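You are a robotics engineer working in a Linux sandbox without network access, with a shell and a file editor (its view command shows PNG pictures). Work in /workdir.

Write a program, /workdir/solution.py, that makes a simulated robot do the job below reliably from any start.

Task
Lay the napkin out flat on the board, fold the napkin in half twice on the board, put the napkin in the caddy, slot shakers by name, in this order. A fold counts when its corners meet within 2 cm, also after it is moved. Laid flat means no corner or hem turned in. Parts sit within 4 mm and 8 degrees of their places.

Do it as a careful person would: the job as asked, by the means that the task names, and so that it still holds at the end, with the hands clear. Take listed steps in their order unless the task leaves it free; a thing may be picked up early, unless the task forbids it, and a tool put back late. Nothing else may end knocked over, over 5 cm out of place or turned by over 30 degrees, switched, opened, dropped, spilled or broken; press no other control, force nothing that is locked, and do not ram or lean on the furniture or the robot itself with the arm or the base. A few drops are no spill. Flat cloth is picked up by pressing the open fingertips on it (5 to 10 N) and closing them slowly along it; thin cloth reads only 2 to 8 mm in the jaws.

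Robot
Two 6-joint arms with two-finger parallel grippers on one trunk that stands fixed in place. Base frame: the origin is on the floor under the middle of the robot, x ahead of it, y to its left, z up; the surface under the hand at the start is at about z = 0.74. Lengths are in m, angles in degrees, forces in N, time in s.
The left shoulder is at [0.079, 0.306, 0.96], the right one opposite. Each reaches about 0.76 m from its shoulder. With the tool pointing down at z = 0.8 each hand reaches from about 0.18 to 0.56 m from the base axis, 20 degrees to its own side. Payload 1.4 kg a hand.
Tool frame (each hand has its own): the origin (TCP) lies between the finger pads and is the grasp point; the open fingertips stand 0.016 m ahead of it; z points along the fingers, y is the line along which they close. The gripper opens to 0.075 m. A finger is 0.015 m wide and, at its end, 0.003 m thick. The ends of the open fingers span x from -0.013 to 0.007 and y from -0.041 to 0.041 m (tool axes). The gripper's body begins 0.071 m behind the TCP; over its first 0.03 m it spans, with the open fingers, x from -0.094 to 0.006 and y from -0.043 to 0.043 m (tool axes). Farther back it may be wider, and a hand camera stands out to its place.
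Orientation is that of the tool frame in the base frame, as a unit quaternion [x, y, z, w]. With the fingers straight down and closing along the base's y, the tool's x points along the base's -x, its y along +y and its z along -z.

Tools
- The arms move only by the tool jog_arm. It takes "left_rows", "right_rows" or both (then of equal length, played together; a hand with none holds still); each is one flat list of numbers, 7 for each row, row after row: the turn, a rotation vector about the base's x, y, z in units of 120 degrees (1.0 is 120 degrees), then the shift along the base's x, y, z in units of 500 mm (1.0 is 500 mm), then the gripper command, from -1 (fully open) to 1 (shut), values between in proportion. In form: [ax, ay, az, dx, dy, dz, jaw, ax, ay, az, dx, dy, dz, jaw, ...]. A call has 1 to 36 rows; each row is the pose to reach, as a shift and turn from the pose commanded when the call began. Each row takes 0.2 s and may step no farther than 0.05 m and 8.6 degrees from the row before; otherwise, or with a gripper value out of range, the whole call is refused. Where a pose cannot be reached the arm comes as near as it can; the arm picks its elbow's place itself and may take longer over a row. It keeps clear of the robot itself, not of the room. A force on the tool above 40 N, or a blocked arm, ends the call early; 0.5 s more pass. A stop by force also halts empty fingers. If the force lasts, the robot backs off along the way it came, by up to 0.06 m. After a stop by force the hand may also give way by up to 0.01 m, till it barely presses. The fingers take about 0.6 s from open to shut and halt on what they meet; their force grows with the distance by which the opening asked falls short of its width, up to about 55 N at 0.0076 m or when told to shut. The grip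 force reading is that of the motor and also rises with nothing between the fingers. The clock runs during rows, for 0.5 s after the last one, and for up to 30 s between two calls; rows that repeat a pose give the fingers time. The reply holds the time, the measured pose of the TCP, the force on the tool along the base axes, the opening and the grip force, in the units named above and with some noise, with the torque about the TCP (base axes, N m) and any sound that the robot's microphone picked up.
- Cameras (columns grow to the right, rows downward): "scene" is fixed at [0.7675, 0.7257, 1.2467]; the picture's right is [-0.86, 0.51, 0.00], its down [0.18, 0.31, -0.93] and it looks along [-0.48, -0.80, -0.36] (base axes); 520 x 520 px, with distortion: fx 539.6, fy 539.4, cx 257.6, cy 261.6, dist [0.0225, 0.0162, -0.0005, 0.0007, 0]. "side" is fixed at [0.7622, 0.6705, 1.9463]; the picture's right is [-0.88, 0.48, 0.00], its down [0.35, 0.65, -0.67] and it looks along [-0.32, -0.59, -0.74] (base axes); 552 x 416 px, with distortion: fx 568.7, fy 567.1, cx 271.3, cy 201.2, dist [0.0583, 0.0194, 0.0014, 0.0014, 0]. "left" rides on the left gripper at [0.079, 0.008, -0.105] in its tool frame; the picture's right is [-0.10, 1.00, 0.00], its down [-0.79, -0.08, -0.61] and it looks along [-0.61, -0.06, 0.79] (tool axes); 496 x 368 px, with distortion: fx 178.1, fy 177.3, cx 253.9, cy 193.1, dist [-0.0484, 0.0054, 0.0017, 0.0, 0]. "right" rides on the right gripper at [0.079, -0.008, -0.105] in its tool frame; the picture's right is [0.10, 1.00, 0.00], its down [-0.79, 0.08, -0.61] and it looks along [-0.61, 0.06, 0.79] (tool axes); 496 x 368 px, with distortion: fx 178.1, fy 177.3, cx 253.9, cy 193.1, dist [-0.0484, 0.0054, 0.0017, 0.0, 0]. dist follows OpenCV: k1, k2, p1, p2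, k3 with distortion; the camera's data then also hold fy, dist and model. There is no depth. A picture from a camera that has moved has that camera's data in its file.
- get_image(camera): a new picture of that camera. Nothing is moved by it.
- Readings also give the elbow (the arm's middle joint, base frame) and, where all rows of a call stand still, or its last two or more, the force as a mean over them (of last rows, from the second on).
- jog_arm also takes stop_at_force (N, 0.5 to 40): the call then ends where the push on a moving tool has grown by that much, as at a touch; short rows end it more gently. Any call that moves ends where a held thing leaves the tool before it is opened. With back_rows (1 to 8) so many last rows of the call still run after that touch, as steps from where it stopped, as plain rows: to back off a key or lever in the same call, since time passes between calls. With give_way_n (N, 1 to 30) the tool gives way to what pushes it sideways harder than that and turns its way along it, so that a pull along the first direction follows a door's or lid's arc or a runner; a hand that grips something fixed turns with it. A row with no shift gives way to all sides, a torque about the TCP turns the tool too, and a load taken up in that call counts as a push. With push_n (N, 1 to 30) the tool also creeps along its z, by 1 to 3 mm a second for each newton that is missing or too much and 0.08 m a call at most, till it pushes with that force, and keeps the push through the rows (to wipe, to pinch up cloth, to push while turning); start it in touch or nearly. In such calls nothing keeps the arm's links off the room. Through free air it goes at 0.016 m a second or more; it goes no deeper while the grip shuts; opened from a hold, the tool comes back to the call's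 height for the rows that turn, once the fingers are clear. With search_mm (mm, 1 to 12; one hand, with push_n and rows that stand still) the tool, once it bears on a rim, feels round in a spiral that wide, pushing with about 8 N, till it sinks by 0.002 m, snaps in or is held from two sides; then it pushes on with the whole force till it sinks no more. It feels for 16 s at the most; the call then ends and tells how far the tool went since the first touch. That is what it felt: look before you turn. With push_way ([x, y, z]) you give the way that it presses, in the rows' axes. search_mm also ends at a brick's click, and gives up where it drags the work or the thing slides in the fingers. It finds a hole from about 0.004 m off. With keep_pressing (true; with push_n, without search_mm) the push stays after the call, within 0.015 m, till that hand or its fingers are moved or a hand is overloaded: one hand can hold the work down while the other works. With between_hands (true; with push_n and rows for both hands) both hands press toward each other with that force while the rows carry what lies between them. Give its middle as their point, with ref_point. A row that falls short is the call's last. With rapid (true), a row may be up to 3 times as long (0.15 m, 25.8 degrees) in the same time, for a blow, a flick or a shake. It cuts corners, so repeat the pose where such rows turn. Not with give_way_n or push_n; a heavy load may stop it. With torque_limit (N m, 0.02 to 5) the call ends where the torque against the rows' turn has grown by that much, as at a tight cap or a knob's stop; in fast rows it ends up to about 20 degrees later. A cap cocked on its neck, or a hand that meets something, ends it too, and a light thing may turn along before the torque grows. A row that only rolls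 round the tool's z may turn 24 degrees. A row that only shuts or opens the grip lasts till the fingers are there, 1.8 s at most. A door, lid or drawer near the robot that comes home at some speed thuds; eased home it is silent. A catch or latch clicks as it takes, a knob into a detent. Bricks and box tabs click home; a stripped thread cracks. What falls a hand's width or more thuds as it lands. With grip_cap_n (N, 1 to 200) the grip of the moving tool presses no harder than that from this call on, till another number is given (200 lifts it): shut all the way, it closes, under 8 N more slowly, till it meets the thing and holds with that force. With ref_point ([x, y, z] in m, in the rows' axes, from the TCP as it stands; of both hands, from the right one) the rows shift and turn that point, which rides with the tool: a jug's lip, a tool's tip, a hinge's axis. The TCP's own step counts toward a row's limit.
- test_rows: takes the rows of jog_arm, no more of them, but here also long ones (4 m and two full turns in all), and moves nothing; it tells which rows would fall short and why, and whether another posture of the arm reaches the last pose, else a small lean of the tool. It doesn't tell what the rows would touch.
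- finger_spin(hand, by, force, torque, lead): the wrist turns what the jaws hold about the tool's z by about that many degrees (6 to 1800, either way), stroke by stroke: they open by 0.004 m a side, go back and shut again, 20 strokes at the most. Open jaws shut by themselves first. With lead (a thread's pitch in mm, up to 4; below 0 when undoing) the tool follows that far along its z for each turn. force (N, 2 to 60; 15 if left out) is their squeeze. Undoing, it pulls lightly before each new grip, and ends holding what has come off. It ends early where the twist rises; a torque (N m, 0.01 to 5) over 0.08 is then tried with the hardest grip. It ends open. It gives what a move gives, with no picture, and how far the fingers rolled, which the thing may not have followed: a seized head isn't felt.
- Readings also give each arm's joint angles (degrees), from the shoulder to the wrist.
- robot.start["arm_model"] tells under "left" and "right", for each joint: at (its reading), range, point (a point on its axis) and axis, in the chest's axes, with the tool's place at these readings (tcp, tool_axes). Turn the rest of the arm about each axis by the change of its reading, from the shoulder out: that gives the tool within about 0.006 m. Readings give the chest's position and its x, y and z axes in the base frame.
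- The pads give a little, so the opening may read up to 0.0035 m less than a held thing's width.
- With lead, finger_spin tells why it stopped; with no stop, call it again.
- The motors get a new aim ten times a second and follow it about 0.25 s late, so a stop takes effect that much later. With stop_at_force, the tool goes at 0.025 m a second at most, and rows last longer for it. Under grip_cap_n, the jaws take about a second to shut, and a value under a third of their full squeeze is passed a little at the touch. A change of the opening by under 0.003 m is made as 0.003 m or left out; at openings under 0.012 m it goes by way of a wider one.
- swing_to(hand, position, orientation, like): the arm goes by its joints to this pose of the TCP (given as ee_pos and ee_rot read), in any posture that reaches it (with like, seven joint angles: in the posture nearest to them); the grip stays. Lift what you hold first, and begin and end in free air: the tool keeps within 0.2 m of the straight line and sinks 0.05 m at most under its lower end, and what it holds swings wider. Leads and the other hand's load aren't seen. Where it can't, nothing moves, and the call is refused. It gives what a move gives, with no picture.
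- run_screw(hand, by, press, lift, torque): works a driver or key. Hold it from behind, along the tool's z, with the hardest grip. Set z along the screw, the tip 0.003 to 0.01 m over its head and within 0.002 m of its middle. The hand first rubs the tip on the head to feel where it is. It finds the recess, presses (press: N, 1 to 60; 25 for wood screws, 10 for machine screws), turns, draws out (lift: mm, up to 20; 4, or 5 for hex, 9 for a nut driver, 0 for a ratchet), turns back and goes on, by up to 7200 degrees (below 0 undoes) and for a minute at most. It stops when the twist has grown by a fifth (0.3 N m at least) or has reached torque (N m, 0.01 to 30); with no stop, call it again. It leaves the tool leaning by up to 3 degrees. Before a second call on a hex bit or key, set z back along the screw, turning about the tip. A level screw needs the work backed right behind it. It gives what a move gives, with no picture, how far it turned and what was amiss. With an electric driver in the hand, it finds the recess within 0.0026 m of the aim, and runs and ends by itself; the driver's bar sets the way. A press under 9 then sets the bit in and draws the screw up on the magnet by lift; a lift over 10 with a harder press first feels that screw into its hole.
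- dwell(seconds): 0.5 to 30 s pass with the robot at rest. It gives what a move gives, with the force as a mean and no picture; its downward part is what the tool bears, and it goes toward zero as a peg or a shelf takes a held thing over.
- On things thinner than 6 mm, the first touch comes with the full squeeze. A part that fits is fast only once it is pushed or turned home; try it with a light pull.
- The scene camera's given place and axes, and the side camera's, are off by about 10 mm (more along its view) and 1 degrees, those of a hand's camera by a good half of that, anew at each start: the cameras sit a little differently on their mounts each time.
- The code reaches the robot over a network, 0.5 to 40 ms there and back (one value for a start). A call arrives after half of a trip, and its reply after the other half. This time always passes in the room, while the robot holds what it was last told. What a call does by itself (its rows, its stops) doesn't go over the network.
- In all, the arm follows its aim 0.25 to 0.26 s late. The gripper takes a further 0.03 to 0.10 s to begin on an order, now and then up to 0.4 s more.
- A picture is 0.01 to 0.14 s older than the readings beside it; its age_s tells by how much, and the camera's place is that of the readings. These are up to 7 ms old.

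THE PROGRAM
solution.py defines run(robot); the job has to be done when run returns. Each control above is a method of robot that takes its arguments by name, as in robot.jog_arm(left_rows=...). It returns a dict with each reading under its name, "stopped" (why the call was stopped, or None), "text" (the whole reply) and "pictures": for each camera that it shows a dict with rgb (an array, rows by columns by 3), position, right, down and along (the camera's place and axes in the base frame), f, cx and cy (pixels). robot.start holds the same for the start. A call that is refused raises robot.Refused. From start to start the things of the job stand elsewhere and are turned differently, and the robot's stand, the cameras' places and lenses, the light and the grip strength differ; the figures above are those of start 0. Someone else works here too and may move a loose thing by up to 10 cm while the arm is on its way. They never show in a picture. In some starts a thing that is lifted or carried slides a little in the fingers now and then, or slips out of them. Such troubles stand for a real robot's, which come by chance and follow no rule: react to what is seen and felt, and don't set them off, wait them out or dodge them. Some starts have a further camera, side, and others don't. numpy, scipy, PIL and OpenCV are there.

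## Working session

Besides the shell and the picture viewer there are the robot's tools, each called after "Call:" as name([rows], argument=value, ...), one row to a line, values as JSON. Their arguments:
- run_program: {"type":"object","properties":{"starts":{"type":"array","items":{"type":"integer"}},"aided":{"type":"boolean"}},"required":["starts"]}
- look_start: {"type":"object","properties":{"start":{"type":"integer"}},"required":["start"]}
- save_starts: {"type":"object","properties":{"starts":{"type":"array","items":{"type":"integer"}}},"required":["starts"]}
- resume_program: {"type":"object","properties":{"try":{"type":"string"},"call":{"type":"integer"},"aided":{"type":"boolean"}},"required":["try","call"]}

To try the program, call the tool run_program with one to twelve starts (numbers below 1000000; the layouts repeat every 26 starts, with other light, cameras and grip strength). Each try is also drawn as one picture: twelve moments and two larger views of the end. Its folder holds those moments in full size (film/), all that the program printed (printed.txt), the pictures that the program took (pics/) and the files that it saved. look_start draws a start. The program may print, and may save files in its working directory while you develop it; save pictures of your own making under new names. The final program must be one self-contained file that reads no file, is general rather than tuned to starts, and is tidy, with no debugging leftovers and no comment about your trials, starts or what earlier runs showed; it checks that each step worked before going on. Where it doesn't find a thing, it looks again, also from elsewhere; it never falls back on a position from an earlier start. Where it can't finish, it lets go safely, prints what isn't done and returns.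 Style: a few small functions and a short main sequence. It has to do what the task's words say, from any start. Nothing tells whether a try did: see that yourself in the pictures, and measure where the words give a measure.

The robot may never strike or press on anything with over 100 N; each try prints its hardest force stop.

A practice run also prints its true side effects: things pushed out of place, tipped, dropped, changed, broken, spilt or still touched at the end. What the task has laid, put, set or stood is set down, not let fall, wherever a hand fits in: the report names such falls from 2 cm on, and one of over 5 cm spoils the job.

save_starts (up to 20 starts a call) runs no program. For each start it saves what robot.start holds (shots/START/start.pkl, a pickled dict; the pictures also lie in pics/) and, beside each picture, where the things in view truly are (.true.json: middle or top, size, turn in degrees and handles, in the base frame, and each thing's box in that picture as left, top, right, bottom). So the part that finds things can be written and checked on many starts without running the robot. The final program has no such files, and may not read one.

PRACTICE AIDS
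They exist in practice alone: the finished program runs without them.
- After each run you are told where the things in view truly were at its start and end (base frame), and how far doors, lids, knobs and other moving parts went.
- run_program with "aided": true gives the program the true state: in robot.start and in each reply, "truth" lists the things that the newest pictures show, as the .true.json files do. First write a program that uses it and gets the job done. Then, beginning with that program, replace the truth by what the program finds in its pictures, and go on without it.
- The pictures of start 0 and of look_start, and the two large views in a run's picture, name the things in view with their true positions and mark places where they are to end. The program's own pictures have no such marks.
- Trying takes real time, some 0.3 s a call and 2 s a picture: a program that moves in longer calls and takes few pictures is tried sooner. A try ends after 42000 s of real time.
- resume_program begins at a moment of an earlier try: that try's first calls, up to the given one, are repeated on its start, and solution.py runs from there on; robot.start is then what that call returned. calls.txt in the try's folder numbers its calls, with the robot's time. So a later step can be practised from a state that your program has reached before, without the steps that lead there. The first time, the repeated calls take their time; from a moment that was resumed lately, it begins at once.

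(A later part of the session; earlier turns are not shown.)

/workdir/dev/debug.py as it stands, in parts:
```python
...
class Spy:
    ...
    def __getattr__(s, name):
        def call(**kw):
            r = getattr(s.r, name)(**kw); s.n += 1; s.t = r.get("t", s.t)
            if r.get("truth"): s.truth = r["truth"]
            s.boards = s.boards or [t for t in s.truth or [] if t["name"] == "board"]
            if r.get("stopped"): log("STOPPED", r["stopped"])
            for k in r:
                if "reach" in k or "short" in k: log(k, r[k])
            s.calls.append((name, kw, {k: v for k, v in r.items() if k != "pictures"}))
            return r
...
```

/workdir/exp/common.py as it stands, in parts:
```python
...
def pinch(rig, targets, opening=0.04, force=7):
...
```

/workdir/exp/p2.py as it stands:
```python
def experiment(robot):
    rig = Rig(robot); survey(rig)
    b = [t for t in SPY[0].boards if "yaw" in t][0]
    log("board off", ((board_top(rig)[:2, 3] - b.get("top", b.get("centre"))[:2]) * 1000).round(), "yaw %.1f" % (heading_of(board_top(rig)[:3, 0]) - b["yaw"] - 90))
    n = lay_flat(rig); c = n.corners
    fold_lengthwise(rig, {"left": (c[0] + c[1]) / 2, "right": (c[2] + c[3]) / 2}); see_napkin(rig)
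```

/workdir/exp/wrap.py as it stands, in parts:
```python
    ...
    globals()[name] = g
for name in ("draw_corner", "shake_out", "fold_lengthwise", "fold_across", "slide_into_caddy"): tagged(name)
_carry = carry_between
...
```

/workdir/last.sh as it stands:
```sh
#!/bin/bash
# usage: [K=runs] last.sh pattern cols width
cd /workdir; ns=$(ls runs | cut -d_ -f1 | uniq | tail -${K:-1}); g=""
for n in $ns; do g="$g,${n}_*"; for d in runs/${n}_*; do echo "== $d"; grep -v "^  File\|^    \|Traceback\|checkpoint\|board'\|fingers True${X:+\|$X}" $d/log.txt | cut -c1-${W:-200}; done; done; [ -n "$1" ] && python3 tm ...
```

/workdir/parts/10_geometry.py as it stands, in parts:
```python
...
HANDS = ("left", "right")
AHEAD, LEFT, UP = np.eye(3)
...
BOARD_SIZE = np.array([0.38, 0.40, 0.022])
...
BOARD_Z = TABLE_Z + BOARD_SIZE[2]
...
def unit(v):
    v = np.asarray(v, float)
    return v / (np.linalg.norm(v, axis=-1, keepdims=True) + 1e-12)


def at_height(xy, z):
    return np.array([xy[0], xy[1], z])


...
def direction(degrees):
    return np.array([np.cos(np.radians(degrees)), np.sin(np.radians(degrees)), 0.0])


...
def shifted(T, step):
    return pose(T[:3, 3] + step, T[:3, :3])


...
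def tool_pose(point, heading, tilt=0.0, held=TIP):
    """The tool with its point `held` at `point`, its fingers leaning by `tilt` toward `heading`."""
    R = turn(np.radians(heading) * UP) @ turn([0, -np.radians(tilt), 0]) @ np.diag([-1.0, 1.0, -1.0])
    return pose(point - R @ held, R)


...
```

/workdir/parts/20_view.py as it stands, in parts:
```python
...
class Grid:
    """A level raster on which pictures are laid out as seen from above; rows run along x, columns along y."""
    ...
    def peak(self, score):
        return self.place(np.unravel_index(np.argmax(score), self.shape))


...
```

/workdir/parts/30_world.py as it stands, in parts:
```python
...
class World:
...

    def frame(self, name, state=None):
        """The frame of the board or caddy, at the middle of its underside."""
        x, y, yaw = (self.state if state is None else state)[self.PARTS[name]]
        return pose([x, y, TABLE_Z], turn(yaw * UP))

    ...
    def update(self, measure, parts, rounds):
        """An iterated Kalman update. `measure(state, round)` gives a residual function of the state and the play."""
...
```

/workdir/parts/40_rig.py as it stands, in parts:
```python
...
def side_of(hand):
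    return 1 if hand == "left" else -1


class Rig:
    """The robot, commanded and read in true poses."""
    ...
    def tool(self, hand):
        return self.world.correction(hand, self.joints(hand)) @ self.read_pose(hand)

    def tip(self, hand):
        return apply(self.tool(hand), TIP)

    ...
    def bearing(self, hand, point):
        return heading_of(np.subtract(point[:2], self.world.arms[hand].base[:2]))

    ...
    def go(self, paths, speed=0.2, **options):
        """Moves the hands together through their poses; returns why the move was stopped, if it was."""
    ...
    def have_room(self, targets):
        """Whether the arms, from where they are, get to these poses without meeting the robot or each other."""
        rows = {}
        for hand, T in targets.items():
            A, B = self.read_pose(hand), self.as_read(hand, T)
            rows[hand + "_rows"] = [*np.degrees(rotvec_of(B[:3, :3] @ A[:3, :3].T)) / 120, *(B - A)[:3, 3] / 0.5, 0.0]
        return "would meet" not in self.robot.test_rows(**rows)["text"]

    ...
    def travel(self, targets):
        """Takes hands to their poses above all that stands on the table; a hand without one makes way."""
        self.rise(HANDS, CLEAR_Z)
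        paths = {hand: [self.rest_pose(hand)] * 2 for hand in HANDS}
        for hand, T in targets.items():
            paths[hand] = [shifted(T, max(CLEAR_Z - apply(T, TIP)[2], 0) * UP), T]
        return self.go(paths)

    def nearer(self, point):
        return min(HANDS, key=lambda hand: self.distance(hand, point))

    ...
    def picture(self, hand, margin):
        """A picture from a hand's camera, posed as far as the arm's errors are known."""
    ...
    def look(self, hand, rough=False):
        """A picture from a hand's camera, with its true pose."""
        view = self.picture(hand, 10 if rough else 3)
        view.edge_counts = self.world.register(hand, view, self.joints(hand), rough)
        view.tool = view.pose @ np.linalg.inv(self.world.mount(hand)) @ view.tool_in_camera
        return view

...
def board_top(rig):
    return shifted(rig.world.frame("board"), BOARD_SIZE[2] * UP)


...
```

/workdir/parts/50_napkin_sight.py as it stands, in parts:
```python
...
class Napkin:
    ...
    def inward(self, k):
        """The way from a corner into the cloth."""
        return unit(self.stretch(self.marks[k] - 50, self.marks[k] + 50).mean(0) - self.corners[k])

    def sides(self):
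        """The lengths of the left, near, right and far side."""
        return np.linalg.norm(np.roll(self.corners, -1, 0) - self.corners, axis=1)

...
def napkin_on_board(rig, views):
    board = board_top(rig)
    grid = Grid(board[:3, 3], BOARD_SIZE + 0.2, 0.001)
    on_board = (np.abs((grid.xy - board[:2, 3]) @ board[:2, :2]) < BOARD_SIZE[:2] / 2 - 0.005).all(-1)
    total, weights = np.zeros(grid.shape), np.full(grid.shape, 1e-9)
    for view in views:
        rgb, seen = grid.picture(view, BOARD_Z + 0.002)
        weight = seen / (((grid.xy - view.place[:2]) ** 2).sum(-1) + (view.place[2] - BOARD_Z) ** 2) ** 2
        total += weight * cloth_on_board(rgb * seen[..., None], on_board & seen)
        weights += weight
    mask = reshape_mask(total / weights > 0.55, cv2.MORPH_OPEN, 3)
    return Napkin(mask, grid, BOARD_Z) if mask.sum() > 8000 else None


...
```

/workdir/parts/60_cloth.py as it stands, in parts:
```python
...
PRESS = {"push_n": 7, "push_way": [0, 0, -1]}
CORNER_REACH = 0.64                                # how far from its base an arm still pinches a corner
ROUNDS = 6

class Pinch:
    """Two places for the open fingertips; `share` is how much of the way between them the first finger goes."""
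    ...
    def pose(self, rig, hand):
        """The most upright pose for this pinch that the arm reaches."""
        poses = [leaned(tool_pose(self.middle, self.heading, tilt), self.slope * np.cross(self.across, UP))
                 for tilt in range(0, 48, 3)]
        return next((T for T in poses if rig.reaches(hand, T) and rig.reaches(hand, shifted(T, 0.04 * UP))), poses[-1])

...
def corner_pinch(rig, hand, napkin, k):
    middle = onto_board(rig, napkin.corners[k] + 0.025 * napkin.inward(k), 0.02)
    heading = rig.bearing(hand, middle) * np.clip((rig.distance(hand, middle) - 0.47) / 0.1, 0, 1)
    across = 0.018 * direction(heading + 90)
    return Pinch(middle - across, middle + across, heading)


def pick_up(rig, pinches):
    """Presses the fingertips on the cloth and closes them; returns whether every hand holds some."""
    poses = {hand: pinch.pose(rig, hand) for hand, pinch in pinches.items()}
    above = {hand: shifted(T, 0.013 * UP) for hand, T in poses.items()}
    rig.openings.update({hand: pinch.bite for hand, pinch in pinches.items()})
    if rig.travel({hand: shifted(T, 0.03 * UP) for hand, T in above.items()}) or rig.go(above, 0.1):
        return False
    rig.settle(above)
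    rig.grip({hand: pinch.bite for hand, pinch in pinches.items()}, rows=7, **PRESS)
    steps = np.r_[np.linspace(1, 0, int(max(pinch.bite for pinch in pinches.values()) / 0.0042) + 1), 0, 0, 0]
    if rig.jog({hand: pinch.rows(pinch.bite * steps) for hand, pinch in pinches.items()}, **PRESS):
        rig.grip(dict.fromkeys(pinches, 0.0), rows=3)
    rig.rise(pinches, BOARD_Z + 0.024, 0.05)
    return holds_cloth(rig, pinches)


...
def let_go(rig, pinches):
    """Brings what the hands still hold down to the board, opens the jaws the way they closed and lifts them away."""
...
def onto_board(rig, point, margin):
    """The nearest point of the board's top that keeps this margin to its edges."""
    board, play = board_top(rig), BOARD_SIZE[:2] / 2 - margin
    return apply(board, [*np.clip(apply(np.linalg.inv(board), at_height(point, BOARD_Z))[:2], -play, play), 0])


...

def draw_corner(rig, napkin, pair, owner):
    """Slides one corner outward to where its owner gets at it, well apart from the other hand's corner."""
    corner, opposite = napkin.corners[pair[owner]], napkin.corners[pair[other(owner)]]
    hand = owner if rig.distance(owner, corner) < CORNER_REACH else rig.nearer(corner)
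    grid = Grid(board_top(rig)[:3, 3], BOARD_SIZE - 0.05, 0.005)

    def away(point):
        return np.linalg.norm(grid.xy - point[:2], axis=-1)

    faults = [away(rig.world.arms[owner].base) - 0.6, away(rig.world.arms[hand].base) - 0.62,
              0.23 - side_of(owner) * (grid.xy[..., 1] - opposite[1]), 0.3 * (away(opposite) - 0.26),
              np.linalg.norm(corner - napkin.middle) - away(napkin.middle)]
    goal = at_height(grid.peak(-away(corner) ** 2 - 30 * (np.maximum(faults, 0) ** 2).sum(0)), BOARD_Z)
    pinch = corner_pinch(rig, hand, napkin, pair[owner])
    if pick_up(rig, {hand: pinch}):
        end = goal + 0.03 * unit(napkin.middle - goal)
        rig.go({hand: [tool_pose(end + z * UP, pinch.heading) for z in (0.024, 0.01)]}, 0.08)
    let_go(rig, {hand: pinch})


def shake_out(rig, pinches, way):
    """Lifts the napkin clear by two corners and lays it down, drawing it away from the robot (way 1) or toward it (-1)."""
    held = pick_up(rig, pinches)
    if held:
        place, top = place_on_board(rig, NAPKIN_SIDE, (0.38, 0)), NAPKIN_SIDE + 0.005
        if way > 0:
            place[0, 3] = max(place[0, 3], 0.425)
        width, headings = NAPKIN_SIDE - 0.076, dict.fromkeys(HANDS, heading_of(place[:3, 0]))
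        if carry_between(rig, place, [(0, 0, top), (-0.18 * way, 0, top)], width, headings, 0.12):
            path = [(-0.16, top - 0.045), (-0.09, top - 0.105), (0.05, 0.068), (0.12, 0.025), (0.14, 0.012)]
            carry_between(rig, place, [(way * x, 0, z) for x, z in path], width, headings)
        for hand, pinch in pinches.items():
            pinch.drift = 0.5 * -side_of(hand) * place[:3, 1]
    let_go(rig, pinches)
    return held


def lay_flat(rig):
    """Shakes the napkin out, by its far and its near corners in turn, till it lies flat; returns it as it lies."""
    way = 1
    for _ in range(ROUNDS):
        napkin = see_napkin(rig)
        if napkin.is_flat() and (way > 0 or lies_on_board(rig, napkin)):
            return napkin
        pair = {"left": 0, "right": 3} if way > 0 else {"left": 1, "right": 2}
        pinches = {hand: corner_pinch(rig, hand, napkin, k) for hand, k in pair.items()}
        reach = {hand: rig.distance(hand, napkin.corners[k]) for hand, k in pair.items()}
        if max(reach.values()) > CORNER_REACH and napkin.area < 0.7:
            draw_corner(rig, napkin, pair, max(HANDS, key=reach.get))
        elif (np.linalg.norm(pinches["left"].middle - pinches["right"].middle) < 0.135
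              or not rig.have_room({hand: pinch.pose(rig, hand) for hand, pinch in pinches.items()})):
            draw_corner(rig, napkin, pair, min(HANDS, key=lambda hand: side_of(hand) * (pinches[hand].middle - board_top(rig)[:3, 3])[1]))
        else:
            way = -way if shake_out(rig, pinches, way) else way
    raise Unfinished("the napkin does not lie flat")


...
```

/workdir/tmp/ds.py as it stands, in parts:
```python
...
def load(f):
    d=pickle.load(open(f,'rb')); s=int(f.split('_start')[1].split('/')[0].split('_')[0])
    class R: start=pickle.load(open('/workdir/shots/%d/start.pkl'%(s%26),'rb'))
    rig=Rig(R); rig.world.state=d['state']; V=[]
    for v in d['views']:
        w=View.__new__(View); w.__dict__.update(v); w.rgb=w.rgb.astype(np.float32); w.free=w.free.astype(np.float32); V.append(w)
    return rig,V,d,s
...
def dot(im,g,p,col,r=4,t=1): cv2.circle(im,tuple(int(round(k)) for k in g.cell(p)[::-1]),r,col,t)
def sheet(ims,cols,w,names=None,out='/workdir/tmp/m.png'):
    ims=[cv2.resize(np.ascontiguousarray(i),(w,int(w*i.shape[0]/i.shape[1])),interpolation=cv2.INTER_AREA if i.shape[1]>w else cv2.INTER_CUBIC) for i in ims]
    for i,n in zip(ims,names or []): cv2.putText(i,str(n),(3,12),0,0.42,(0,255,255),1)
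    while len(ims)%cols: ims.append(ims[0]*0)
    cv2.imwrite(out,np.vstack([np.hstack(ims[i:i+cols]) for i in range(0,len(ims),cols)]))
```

Call:
run_program(starts=[12,23,4], aided=true)

```text
start 12: the program ran to its end; ended at 168 s after 104 calls; force stops 0; side effects: none; picture: runs/055_start12/film.png
truly, at the start (base frame, m): napkin middle [0.54, -0.223, 0.775], its own corners [[0.684, -0.269, 0.776], [0.621, -0.086, 0.763], [0.422, -0.236, 0.763], [0.463, -0.364, 0.763]], 44% lying open; board top [0.509, -0.205, 0.762], turned -90.0 degrees; caddy top [0.453, -0.57, 0.746], turned -90.0 degrees; cheese shaker middle [0.634, 0.085, 0.788], turned 60.0 degrees; chili shaker middle [0.331, 0.137, 0.778], turned -65.0 degrees; basil shaker middle [0.643, 0.159, 0.788], turned -4.0 degrees; garlic shaker middle [0.459, 0.07, 0.788], turned 27.0 degrees; fennel shaker middle [0.48, 0.173, 0.788], turned 136.0 degrees; board middle [0.509, -0.205, 0.751], turned -90.0 degrees; shaker stand middle [0.537, 0.142, 0.753], turned -86.0 degrees
truly, at the end (base frame, m): napkin middle [0.532, -0.216, 0.771], its own corners [[0.64, -0.312, 0.768], [0.631, -0.036, 0.765], [0.418, -0.224, 0.763], [0.498, -0.388, 0.763]], 59% lying open; board top [0.509, -0.205, 0.762], turned -90.0 degrees; caddy top [0.453, -0.57, 0.746], turned -90.0 degrees; cheese shaker middle [0.634, 0.085, 0.788], turned 60.0 degrees; chili shaker middle [0.331, 0.137, 0.778], turned -65.0 degrees; basil shaker middle [0.643, 0.159, 0.788], turned -4.0 degrees; garlic shaker middle [0.459, 0.07, 0.788], turned 27.0 degrees; fennel shaker middle [0.48, 0.173, 0.788], turned 136.0 degrees; board middle [0.509, -0.205, 0.751], turned -90.0 degrees; caddy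 middle [0.489, -0.57, 0.755], turned -90.0 degrees

start 23: the program ran to its end; ended at 126 s after 70 calls; force stops 0; side effects: none; picture: runs/055_start23/film.png
truly, at the start (base frame, m): napkin middle [0.338, -0.255, 0.775], its own corners [[0.468, -0.34, 0.776], [0.452, -0.145, 0.763], [0.223, -0.241, 0.763], [0.226, -0.37, 0.763]], 43% lying open; board top [0.346, -0.262, 0.762], turned -90.0 degrees; caddy top [0.303, -0.62, 0.746], turned -90.0 degrees; cheese shaker middle [0.412, 0.017, 0.788], turned 111.0 degrees; chili shaker middle [0.247, 0.064, 0.788], turned -58.0 degrees; basil shaker middle [0.423, 0.079, 0.788], turned -49.0 degrees; garlic shaker middle [0.302, 0.03, 0.788], turned -96.0 degrees; fennel shaker middle [0.365, 0.114, 0.788], turned 113.0 degrees; shaker stand middle [0.376, 0.062, 0.753], turned -96.0 degrees; board middle [0.346, -0.262, 0.751], turned -90.0 degrees; caddy middle [0.339, -0.62, 0.755], turned -90.0 degrees
truly, at the end (base frame, m): napkin middle [0.362, -0.243, 0.764], its own corners [[0.519, -0.388, 0.767], [0.513, -0.09, 0.763], [0.213, -0.093, 0.763], [0.222, -0.399, 0.763]], 95% lying open; board top [0.346, -0.262, 0.762], turned -90.0 degrees; caddy top [0.303, -0.62, 0.746], turned -90.0 degrees; cheese shaker middle [0.412, 0.017, 0.788], turned 111.0 degrees; chili shaker middle [0.247, 0.064, 0.788], turned -58.0 degrees; basil shaker middle [0.423, 0.079, 0.788], turned -49.0 degrees; garlic shaker middle [0.302, 0.03, 0.788], turned -96.0 degrees; fennel shaker middle [0.365, 0.114, 0.788], turned 113.0 degrees; board middle [0.346, -0.262, 0.751], turned -90.0 degrees; shaker stand middle [0.376, 0.062, 0.753], turned -96.0 degrees; caddy middle [0.339, -0.62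, 0.755], turned -90.0 degrees

start 4: the program ran to its end; ended at 236 s after 121 calls; force stops 0; side effects: none; picture: runs/055_start4/film.png
truly, at the start (base frame, m): napkin middle [0.365, -0.224, 0.775], its own corners [[0.517, -0.252, 0.773], [0.435, -0.076, 0.763], [0.254, -0.25, 0.763], [0.312, -0.376, 0.763]], 46% lying open; board top [0.344, -0.21, 0.762], turned -91.0 degrees; caddy top [0.303, -0.57, 0.746], turned -90.0 degrees; cheese shaker middle [0.442, 0.068, 0.788], turned 44.0 degrees; chili shaker middle [0.285, 0.179, 0.788], turned 83.0 degrees; basil shaker middle [0.425, 0.147, 0.788], turned -63.0 degrees; garlic shaker middle [0.279, 0.035, 0.788], turned -126.0 degrees; fennel shaker middle [0.365, 0.092, 0.788], turned -17.0 degrees; board middle [0.344, -0.21, 0.751], turned -91.0 degrees; shaker stand middle [0.334, 0.11, 0.753], turned -90.0 degrees; caddy middle [0.339, -0.57, 0.755], turned -90.0 degrees
truly, at the end (base frame, m): napkin middle [0.369, -0.212, 0.767], its own corners [[0.453, -0.347, 0.779], [0.505, -0.119, 0.763], [0.242, -0.034, 0.763], [0.23, -0.348, 0.768]], 79% lying open; board top [0.336, -0.203, 0.762], turned -88.0 degrees; caddy top [0.303, -0.57, 0.746], turned -90.0 degrees; cheese shaker middle [0.442, 0.068, 0.788], turned 44.0 degrees; chili shaker middle [0.285, 0.179, 0.788], turned 83.0 degrees; basil shaker middle [0.425, 0.147, 0.788], turned -63.0 degrees; garlic shaker middle [0.279, 0.035, 0.788], turned -126.0 degrees; fennel shaker middle [0.365, 0.092, 0.788], turned -17.0 degrees; board middle [0.336, -0.203, 0.751], turned -88.0 degrees; shaker stand middle [0.334, 0.11, 0.753], turned -90.0 degrees; caddy middle [0.339, -0.57, 0.755], turned -90.0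 degrees
```

```bash
cd /workdir; ./last.sh 's*' 8 240
```

```text
== runs/055_start12
[13 16s] board off [ 17. -10.] yaw -1.7
[17 22s] @start [[173, -69, 14], [115, 116, 1], [-88, -29, 1], [-51, -158, 1]] open 0.44 err [3, 16, 11, 9]
[17 22s]   seen area 0.44 sides [254 159 252 191] blunt [0, -189, -1, -1]
[22 37s] pick True [('r', 't30', [27, 9], 0.0018)]
[30 46s] @draw_corner [[184, -61, 14], [13, 149, 1], [-84, -29, 1], [-49, -158, 1]] open 0.52 err [39, 52, 11, 1]
[30 46s]   seen area 0.52 sides [181 197 255 237] blunt [8, 0, 0, 7]
[37 62s] pick True [('r', 't36', [32, 3], 0.002)]
[45 72s] @draw_corner [[112, -122, 10], [94, 162, 1], [-83, -29, 1], [-52, -164, 2]] open 0.56 err [2, 54, 7, 115]
[45 72s]   seen area 0.54 sides [227 200 264 192] blunt [9, -2, -4, -6]
[53 85s] pick True [('r', 't27', [20, 11], 0.002)]
[61 94s] @draw_corner [[191, -66, 7], [14, 167, 1], [-91, -24, 1], [-53, -162, 1]] open 0.6 err [6, 68, 4, 9]
[61 94s]   seen area 0.58 sides [161 210 260 278] blunt [-4, -18, 2, 10]
[69 108s] pick True [('r', 't36', [29, 2], 0.0016)]
[77 117s] @draw_corner [[113, -106, 18], [108, 175, 1], [-91, -24, 1], [-46, -180, 1]] open 0.64 err [1, 68, 2, 14]
[77 117s]   seen area 0.61 sides [234 225 186 281] blunt [4, -14, 4, -26]
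[85 130s] pick True [('r', 't30', [21, 11], 0.0017)]
[93 140s] @draw_corner [[202, -43, 18], [5, 166, 1], [-90, -17, 1], [-49, -178, 1]] open 0.64 err [2, 23, 2, 0]
[93 140s]   seen area 0.62 sides [209 178 283 284] blunt [-9, 20, 3, -9]
[101 157s] pick True [('r', 't36', [37, 1], 0.0021)]
<run_path>.Unfinished: the napkin does not lie flat

== runs/055_start23
[13 18s] board off [  7. -18.] yaw 1.6
[17 24s] @start [[123, -76, 14], [104, 118, 1], [-123, 19, 1], [-118, -110, 1]] open 0.43 err [3, 23, 5, 6]
[17 24s]   seen area 0.42 sides [254 151 253 191] blunt [-3, -76, -1, 5]
[18 24s] every row is in reach 
[25 39s] STOPPED stopped in row 7 (right hand): the held thing left the tool; the commanded pose is now the measured one
[27 41s] pick True [('l', 't36', [12, -19], 0.0016), ('r', 't0', [3, 1], 0.0016)]
[29 46s] hang True [[-99, -109, 312], [-97, 144, 301], [-120, 127, 19], [-121, -151, 62]]
[37 63s] @shake_out [[226, -113, -20], [188, 160, -13], [-69, 193, 1], [-70, -119, 1]] open 0.89 err [5, 3, 4, 28]
[37 63s]   seen area 0.80 sides [255 305 266 264] blunt [-10, 2, 5, 17]
[38 63s] every row is in reach 
[46 80s] pick True [('l', 't0', [2, -12], 0.0018), ('r', 't0', [-3, 4], 0.0018)]
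[48 85s] hang True [[230, -134, 93], [234, 160, 66], [196, 124, 246], [183, -109, 306]]
[55 100s] @shake_out [[161, -133, 6], [166, 174, 1], [-144, 168, 1], [-137, -131, 1]] open 0.96 err [2, 3, 5, 1]
[55 100s]   seen area 0.93 sides [306 291 298 306] blunt [1, -2, -8, 9]
[63 115s] pick False [('l', 't15', [7, -9], 0.0016), ('r', 't0', [-1, -2], 0.0)]
[70 126s] @fold_lengthwise [[174, -125, 5], [166, 173, 1], [-134, 168, 1], [-123, -138, 1]] open 0.95 err [1, 3, 3, 2]
[70 126s]   seen area 0.92 sides [295 301 297 301] blunt [-1, 0, -6, 10]
== runs/055_start4
[13 16s] board off [ 1. -2.] yaw 0.8
[17 23s] @start [[173, -41, 11], [90, 135, 1], [-90, -41, 1], [-31, -166, 1]] open 0.46 err [3, 20, 7, 5]
[17 23s]   seen area 0.44 sides [263 155 250 191] blunt [-4, 1, 2, -1]
[18 23s] every row is in reach 
[25 41s] STOPPED stopped in row 7 (right hand): the held thing left the tool; the commanded pose is now the measured one
[27 44s] pick True [('l', 't18', [11, -12], 0.0019), ('r', 't0', [2, 4], 0.0019)]
[29 49s] hang True [[-84, -89, 330], [-115, 151, 325], [-176, 176, 73], [-137, -98, 46]]
[37 66s] @shake_out [[233, -120, -21], [209, 165, -21], [-39, 216, -10], [-73, -92, 1]] open 0.92 err [15, 15, 2, 17]
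[37 66s]   seen area 0.80 sides [246 292 290 290] blunt [-5, 4, 5, -11]
[38 66s] every row is in reach 
[45 83s] pick True [('l', 't0', [3, -13], 0.0016), ('r', 't0', [-2, 4], 0.0022)]
[47 89s] hang True [[252, -109, 63], [207, 198, 87], [184, 127, 294], [185, -104, 305]]
[54 104s] @shake_out [[171, -137, 1], [135, 173, 1], [-140, 170, 4], [-145, -128, 4]] open 0.96 err [13, 8, 2, 0]
[54 104s]   seen area 0.94 sides [284 303 315 312] blunt [-6, 2, 1, 2]
[55 104s] every row is in reach 
[62 117s] STOPPED stopped in row 7 (right hand): the held thing left the tool; the commanded pose is now the measured one
[64 119s] pick True [('l', 't21', [11, -13], 0.0019), ('r', 't0', [-2, 2], 0.0016)]
[66 125s] hang True [[-81, -91, 333], [-122, 152, 328], [-121, 196, 83], [-132, -91, 45]]
[74 142s] @shake_out [[224, -122, -21], [200, 167, -21], [-48, 215, -9], [-82, -94, 6]] open 0.95 err [27, 19, 2, 15]
[74 142s]   seen area 0.82 sides [232 290 291 305] blunt [-11, 10, 1, -18]
[75 142s] every row is in reach 
[82 159s] pick True [('l', 't0', [1, -11], 0.0019), ('r', 't0', [0, 5], 0.0022)]
[84 165s] hang True [[218, -111, 61], [215, 196, 94], [186, 126, 293], [175, -102, 302]]
[91 179s] @shake_out [[159, -125, 2], [127, 179, 1], [-142, 195, 3], [-158, -103, 4]] open 0.97 err [21, 4, 2, 1]
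[91 179s]   seen area 0.94 sides [284 299 316 312] blunt [-6, 6, -2, 5]
[92 179s] every row is in reach 
[100 198s] pick True [('l', 't18', [11, -12], 0.0016), ('r', 't0', [0, 2], 0.0026)]
[101 201s] STOPPED stopped in row 8 (left hand): the held thing left the tool; the commanded pose is now the measured one
[102 201s] hang False [[117, -103, 158], [161, 90, 1], [-101, 177, 1], [-108, -136, 3]]
[110 213s] @shake_out [[117, -122, 21], [161, 90, 1], [-101, 176, 1], [-109, -136, 3]] open 0.78 err [24, 6, 3, 25]
[110 213s]   seen area 0.75 sides [294 306 209 242] blunt [-1, 7, -1, -11]
[111 213s] every row is in reach 
[119 232s] pick False [('l', 't0', [1, -1], 0.0), ('r', 't0', [-5, -1], 0.0022)]
<run_path>.Unfinished: the napkin does not lie flat
```

View /workdir/tmp/m.png

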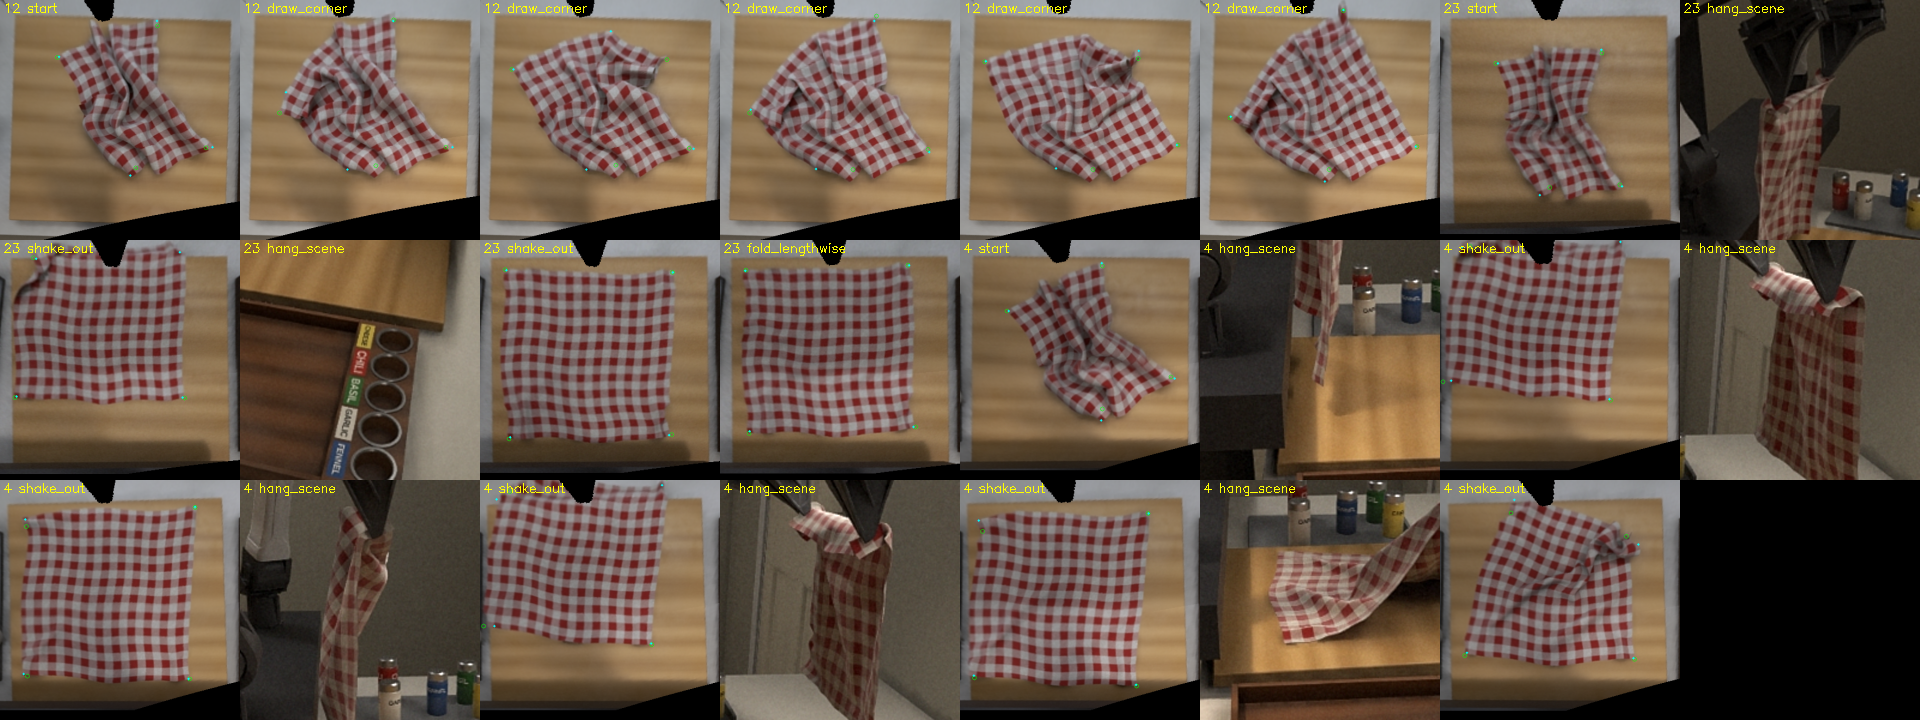

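```bash
cd /workdir; python3 - <<'E'
exec(open('/workdir/tmp/ds.py').read())
ims=[];names=[]
for f,ks in (('055_start4/k037',(0,1)),('055_start4/k054',(0,1)),('055_start4/k091',(0,1)),('055_start23/k037',(0,1)),('055_start23/k055',(0,1))):
    rig,V,d,s=load(glob.glob('runs/'+f+'*.pkl')[0])
    for k in ks[::-1]:
        g=Grid(d['C'][k],(0.12,0.12),0.0004); im=np.clip(g.picture(V[1],max(d['C'][k][2],0.741))[0]*1.2,0,255).astype(np.uint8)[...,::-1].copy(); dot(im,g,d['C'][k],(0,255,0),6)
        ims.append(im[::-1,::-1]); names.append(f[4:]+' C%d'%k)
sheet(ims,6,280,names)
E
```

```text
(no output)
```

View /workdir/tmp/m.png

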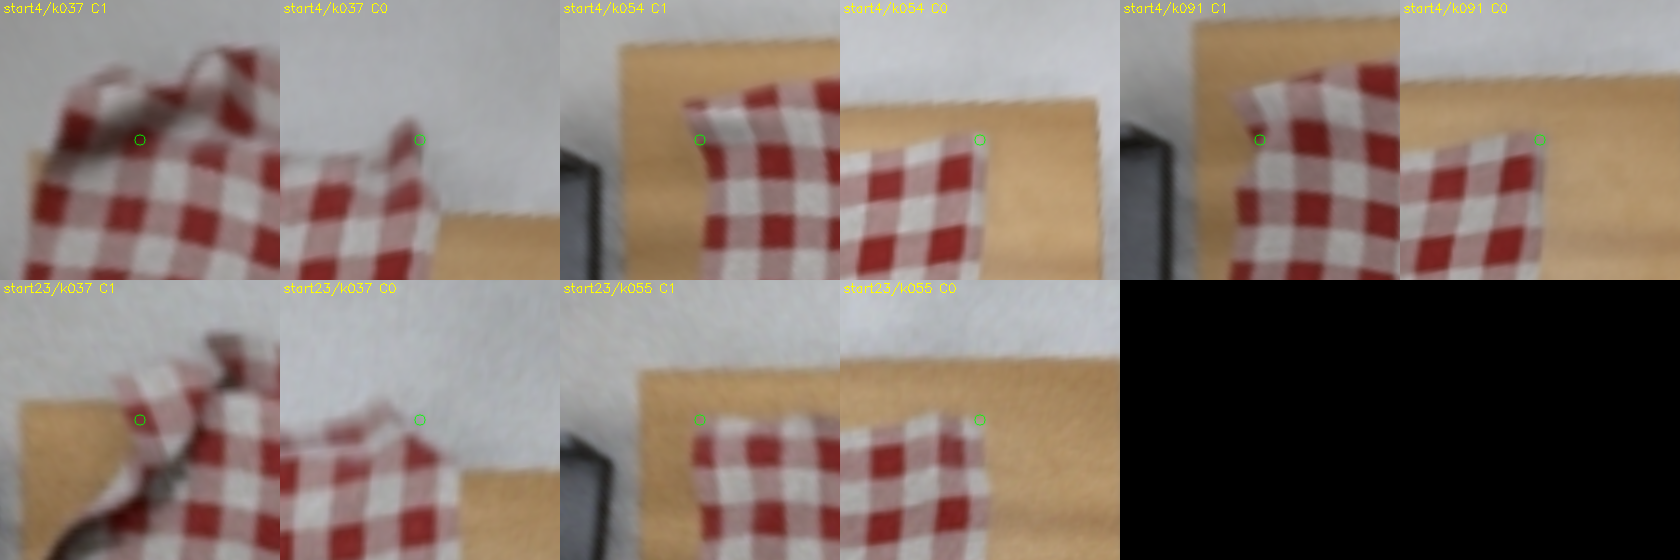

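```bash
cd /workdir; cat > tmp/pin.py <<'E'
exec(open('/workdir/tmp/ds.py').read())
for d in sorted(r for g in sys.argv[1].split(',') for r in glob.glob('/workdir/runs/'+g)):
    C=pickle.load(open(d+'/calls.pkl','rb')); s=int(d.split('start')[-1].split('_')[0])
    class R: start=pickle.load(open('/workdir/shots/%d/start.pkl'%(s%26),'rb'))
    rig=Rig(R); cps=sorted(glob.glob(d+'/cp*.pkl'))
    for i,(n,kw,r) in enumerate(C):
        if 'push_n' in kw and i+2<len(C) and 'push_n' in C[i+1][1]:
            cp=[c for c in cps if int(c[-7:-4])<=i] or cps; rig.world.state=pickle.load(open(cp[-1],'rb'))[1]
            for h in HANDS:
                if h+'_rows' not in kw: continue
                o=[]
                for j in (i-1,i,i+1):
                    rig.reading=C[j][2]; T=rig.tool(h); o.append('z%.1f roll%.1f F%.0f'%((rig.tip(h)[2]-BOARD_Z)*1000,np.degrees(np.arcsin(T[2,1])),rig.reading[h+'_contact_force'][2]))
                gap=[c[2][h+'_finger_gap'] for c in C[i+2:i+4] if h+'_finger_gap' in c[2]]
                print(d[-10:],i+1,h[0],'t%d'%np.degrees(np.arccos(-T[2,2])),' | '.join(o),'dt %.1f'%(C[i+1][2]['t']-r['t']),gap[:1],'MISS' if gap and gap[0]<0.0006 else '')
E
python3 tmp/pin.py '055_start23,055_start4,054_start2'
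```

```text
054_start2 23 l t32 z11.3 roll0.1 F0 | z7.6 roll0.1 F4 | z6.0 roll0.1 F8 dt 3.9 [0.0017] 
054_start2 39 l t10 z14.9 roll0.1 F-1 | z5.2 roll0.0 F4 | z4.1 roll0.1 F7 dt 3.8 [0.0017] 
054_start2 39 r t31 z12.3 roll0.1 F-0 | z5.9 roll-0.0 F4 | z4.9 roll-0.0 F8 dt 3.8 [0.0] MISS
054_start2 54 l t10 z12.2 roll0.2 F1 | z5.2 roll0.2 F6 | z4.1 roll-0.0 F8 dt 4.5 [0.0017] 
054_start2 54 r t32 z19.5 roll0.0 F-1 | z6.2 roll0.1 F2 | z5.0 roll-0.0 F7 dt 4.5 [0.0] MISS
054_start2 68 l t9 z14.0 roll0.0 F-0 | z5.6 roll0.0 F7 | z4.5 roll-0.0 F10 dt 4.4 [0.0017] 
054_start2 68 r t36 z13.5 roll-0.1 F1 | z6.4 roll-0.1 F4 | z5.1 roll-0.2 F8 dt 4.4 [0.0017] 
054_start2 82 l t1 z12.6 roll0.3 F1 | z3.9 roll0.3 F6 | z4.7 roll-1.7 F0 dt 3.2 [0.0017] 
054_start2 82 r t3 z12.2 roll-0.1 F1 | z1.8 roll0.1 F5 | z2.9 roll3.2 F1 dt 3.2 [0.0017] 
054_start2 96 l t1 z13.2 roll-0.3 F2 | z3.7 roll-0.3 F6 | z3.3 roll-1.3 F9 dt 8.4 [0.0019] 
054_start2 96 r t2 z11.9 roll0.1 F0 | z1.8 roll0.3 F6 | z1.0 roll2.0 F9 dt 8.4 [0.003] 
054_start2 112 l t1 z14.1 roll0.1 F-0 | z4.2 roll-0.0 F5 | z3.2 roll-1.6 F10 dt 8.0 [0.0087] 
054_start2 112 r t2 z12.4 roll0.0 F1 | z2.1 roll0.2 F5 | z1.3 roll3.0 F10 dt 8.0 [0.0029] 
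054_start2 126 l t0 z13.0 roll-0.1 F1 | z3.8 roll-0.1 F6 | z3.3 roll-0.5 F9 dt 8.9 [0.0017] 
054_start2 126 r t1 z11.8 roll0.0 F-0 | z1.6 roll0.1 F4 | z0.8 roll1.6 F9 dt 8.9 [0.0019] 
054_start2 142 l t0 z11.8 roll-0.0 F0 | z3.9 roll-0.3 F5 | z3.2 roll-0.3 F9 dt 4.7 [0.0017] 
054_start2 142 r t2 z10.8 roll-0.2 F-0 | z1.8 roll0.2 F4 | z0.6 roll2.1 F9 dt 4.7 [0.0021] 
054_start2 157 l t0 z12.4 roll-0.1 F-0 | z3.6 roll-0.3 F7 | z3.3 roll0.1 F8 dt 9.5 [0.0017] 
054_start2 157 r t2 z13.4 roll0.0 F-0 | z1.5 roll0.1 F5 | z0.6 roll2.4 F11 dt 9.5 [0.0021] 
55_start23 24 l t41 z17.4 roll0.0 F2 | z16.1 roll0.0 F4 | z21.0 roll-0.2 F0 dt 3.9 [0.0016] 
55_start23 24 r t1 z12.7 roll0.2 F-1 | z5.7 roll0.1 F5 | z7.4 roll0.6 F0 dt 3.9 [0.0016] 
55_start23 44 l t2 z11.7 roll0.1 F0 | z9.7 roll-0.1 F6 | z8.6 roll-2.9 F8 dt 5.5 [0.0018] 
55_start23 44 r t0 z13.2 roll-0.2 F-2 | z4.7 roll-0.3 F8 | z4.5 roll0.0 F10 dt 5.5 [0.0018] 
55_start23 61 l t16 z13.3 roll-0.1 F1 | z12.2 roll0.2 F6 | z11.5 roll1.5 F9 dt 3.9 [0.0016] 
55_start23 61 r t1 z13.5 roll0.2 F-1 | z4.8 roll-0.3 F7 | z4.5 roll-0.6 F10 dt 3.9 [0.0] MISS
055_start4 24 l t22 z14.9 roll-0.1 F-1 | z2.4 roll-0.2 F1 | z3.1 roll-0.6 F0 dt 7.9 [0.0019] 
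055_start4 24 r t1 z11.1 roll-0.0 F-1 | z5.6 roll0.2 F4 | z6.8 roll1.2 F0 dt 7.9 [0.0019] 
055_start4 43 l t3 z13.3 roll0.1 F1 | z-0.1 roll-0.2 F4 | z-1.0 roll-3.1 F10 dt 8.0 [0.0016] 
055_start4 43 r t1 z13.1 roll-0.2 F1 | z3.8 roll-0.2 F6 | z4.0 roll1.2 F10 dt 8.0 [0.0022] 
055_start4 61 l t25 z11.4 roll0.2 F-2 | z1.4 roll-0.1 F3 | z2.7 roll-1.1 F0 dt 3.3 [0.0019] 
055_start4 61 r t0 z13.0 roll0.1 F0 | z3.7 roll0.1 F7 | z5.0 roll0.9 F-1 dt 3.3 [0.0016] 
055_start4 80 l t2 z12.1 roll0.1 F1 | z-0.3 roll-0.1 F5 | z-1.0 roll-2.9 F9 dt 8.0 [0.0019] 
055_start4 80 r t1 z12.5 roll0.1 F-2 | z3.8 roll0.0 F8 | z3.7 roll1.4 F10 dt 8.0 [0.0022] 
055_start4 98 l t22 z13.2 roll0.1 F-1 | z1.5 roll-0.1 F1 | z0.3 roll-1.0 F9 dt 7.8 [0.0016] 
055_start4 98 r t0 z13.4 roll0.1 F1 | z3.4 roll0.1 F4 | z2.6 roll0.5 F10 dt 7.8 [0.0026] 
055_start4 117 l t0 z12.1 roll0.2 F-2 | z0.8 roll-0.5 F4 | z-0.1 roll-0.6 F9 dt 8.4 [0.0] MISS
055_start4 117 r t0 z11.8 roll-0.0 F1 | z4.2 roll-0.0 F9 | z4.0 roll-0.4 F8 dt 8.4 [0.0022] 
```

```bash
cd /workdir; python3 - <<'E'
def sub(f,a,b):
    s=open(f).read(); assert s.count(a)==1,(f,a,s.count(a)); open(f,'w').write(s.replace(a,b))
sub('parts/30_world.py','''    def frame(self''','''    def loosen(self):
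        """Allows for board and caddy having slid a little."""
        self.covariance[40:, 40:] += np.diag(np.tile([0.003, 0.003, 0.008], 2) ** 2)

    def frame(self''')
sub('parts/50_napkin_sight.py','''    board = board_top(rig)
    hand = rig.nearer(board[:3, 3])
''','''    rig.world.loosen()
    board = board_top(rig)
    hand = rig.nearer(board[:3, 3])
''')
sub('parts/50_napkin_sight.py','''    def sides(self):''','''    def hem(self, k, toward):
        """The way in which the hem leaves a corner toward a neighbouring one."""
        step = 40 if (toward - k) % 4 == 1 else -40
        return unit(self.outline[(self.marks[k] + step) % len(self.outline)] - self.corners[k])

    def sides(self):''')
f='parts/60_cloth.py'
sub(f,'''    middle = onto_board(rig, napkin.corners[k] + 0.025 * napkin.inward(k), 0.02)
''','''    middle = onto_board(rig, napkin.corners[k] + 0.022 * napkin.hem(k, 3 - k) + 0.01 * napkin.hem(k, k ^ 1), 0.015)
''')
sub(f,'''    poses = {hand: pinch.pose(rig, hand) for hand, pinch in pinches.items()}
    above = {hand: shifted(T, 0.013 * UP) for hand, T in poses.items()}
    rig.openings.update({hand: pinch.bite for hand, pinch in pinches.items()})
    if rig.travel({hand: shifted(T, 0.03 * UP) for hand, T in above.items()}) or rig.go(above, 0.1):
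        return False
''','''    board = board_top(rig)
    poses = {hand: pinch.pose(rig, hand) for hand, pinch in pinches.items()}
    rig.openings.update({hand: pinch.bite for hand, pinch in pinches.items()})
    if rig.travel({hand: shifted(T, 0.05 * UP) for hand, T in poses.items()}):
        return False
    views = [rig.look(hand) for hand in pinches]
    above = {hand: shifted(board_top(rig) @ np.linalg.inv(board) @ T, 0.013 * UP) for hand, T in poses.items()}
    if rig.go(above, 0.1):
        return False
''')
s=open(f).read(); a=s.index('def draw_corner'); b=s.index('def shake_out')
s=s[:a]+'''def drag(rig, hand, pinch, step):
    if pick_up(rig, {hand: pinch}):
        rig.go({hand: [tool_pose(pinch.middle + share * step + z * UP, pinch.heading) for share, z in ((0.8, 0.02), (1, 0.01))]}, 0.08)
    let_go(rig, {hand: pinch})


def step_into_reach(rig, napkin, pair):
    """How the napkin has to slide on the board so that both hands get at their corners with ease."""
    def excess(steps, limit):
        return sum(np.maximum(np.linalg.norm(napkin.corners[k, :2] + steps - rig.world.arms[hand].base[:2], axis=-1) - limit, 0) ** 2
                   for hand, k in pair.items())

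    grid, outline = Grid((0, 0), (0.4, 0.4), 0.01), napkin.outline[:, :2] - board_top(rig)[:2, 3]
    room = BOARD_SIZE[:2] / 2 + [0, 0.025]
    overhang = np.maximum(np.maximum(-room - outline.min(0) - grid.xy, outline.max(0) + grid.xy - room), 0)
    step = grid.peak(-excess(grid.xy, 0.57) - 3 * (overhang ** 2).sum(-1) - 0.03 * (grid.xy ** 2).sum(-1))
    return at_height(step, 0) * (excess(0, 0.62) > 0)


def draw_nearer(rig, napkin, step):
    hand = rig.nearer(napkin.middle)
    across = 0.025 * direction(rig.bearing(hand, napkin.middle) + 90)
    drag(rig, hand, Pinch(napkin.middle - across, napkin.middle + across, rig.bearing(hand, napkin.middle)), step)


def draw_apart(rig, pinches):
    """Slides that corner outward which has more of the board beside it."""
    hand = min(HANDS, key=lambda hand: side_of(hand) * (pinches[hand].middle - board_top(rig)[:3, 3])[1])
    drag(rig, hand, pinches[hand], 0.06 * side_of(hand) * LEFT)


'''+s[b:]
s=s.replace('(0.05, 0.068), (0.12, 0.025), (0.14, 0.012)]','(0.06, 0.065), (0.147, 0.035), (0.137, 0.012)]')
a=s.index('        reach = {hand: rig.distance'); b=s.index('        else:\n            way = -way')
s=s[:a]+'''        step = step_into_reach(rig, napkin, pair)
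        if np.linalg.norm(step) > 0.035 and napkin.area < 0.7:
            draw_nearer(rig, napkin, step)
        elif (np.linalg.norm(pinches["left"].middle - pinches["right"].middle) < 0.135
              or not rig.have_room({hand: pinch.pose(rig, hand) for hand, pinch in pinches.items()})):
            draw_apart(rig, pinches)
'''+s[b:]
s=s.replace('''CORNER_REACH = 0.64                                # how far from its base an arm still pinches a corner
''','')
open(f,'w').write(s)
E
sed -i 's/"draw_corner", /"draw_nearer", "draw_apart", /; /^_carry = carry_between/,$d' exp/wrap.py; sed -i 's/if "reach" in k or "short" in k: log/if "out of reach" in k or "short" in k: log/' dev/debug.py
./build.sh exp/base.py exp/wrap.py exp/p2.py
```

```text
1077 solution.py
```

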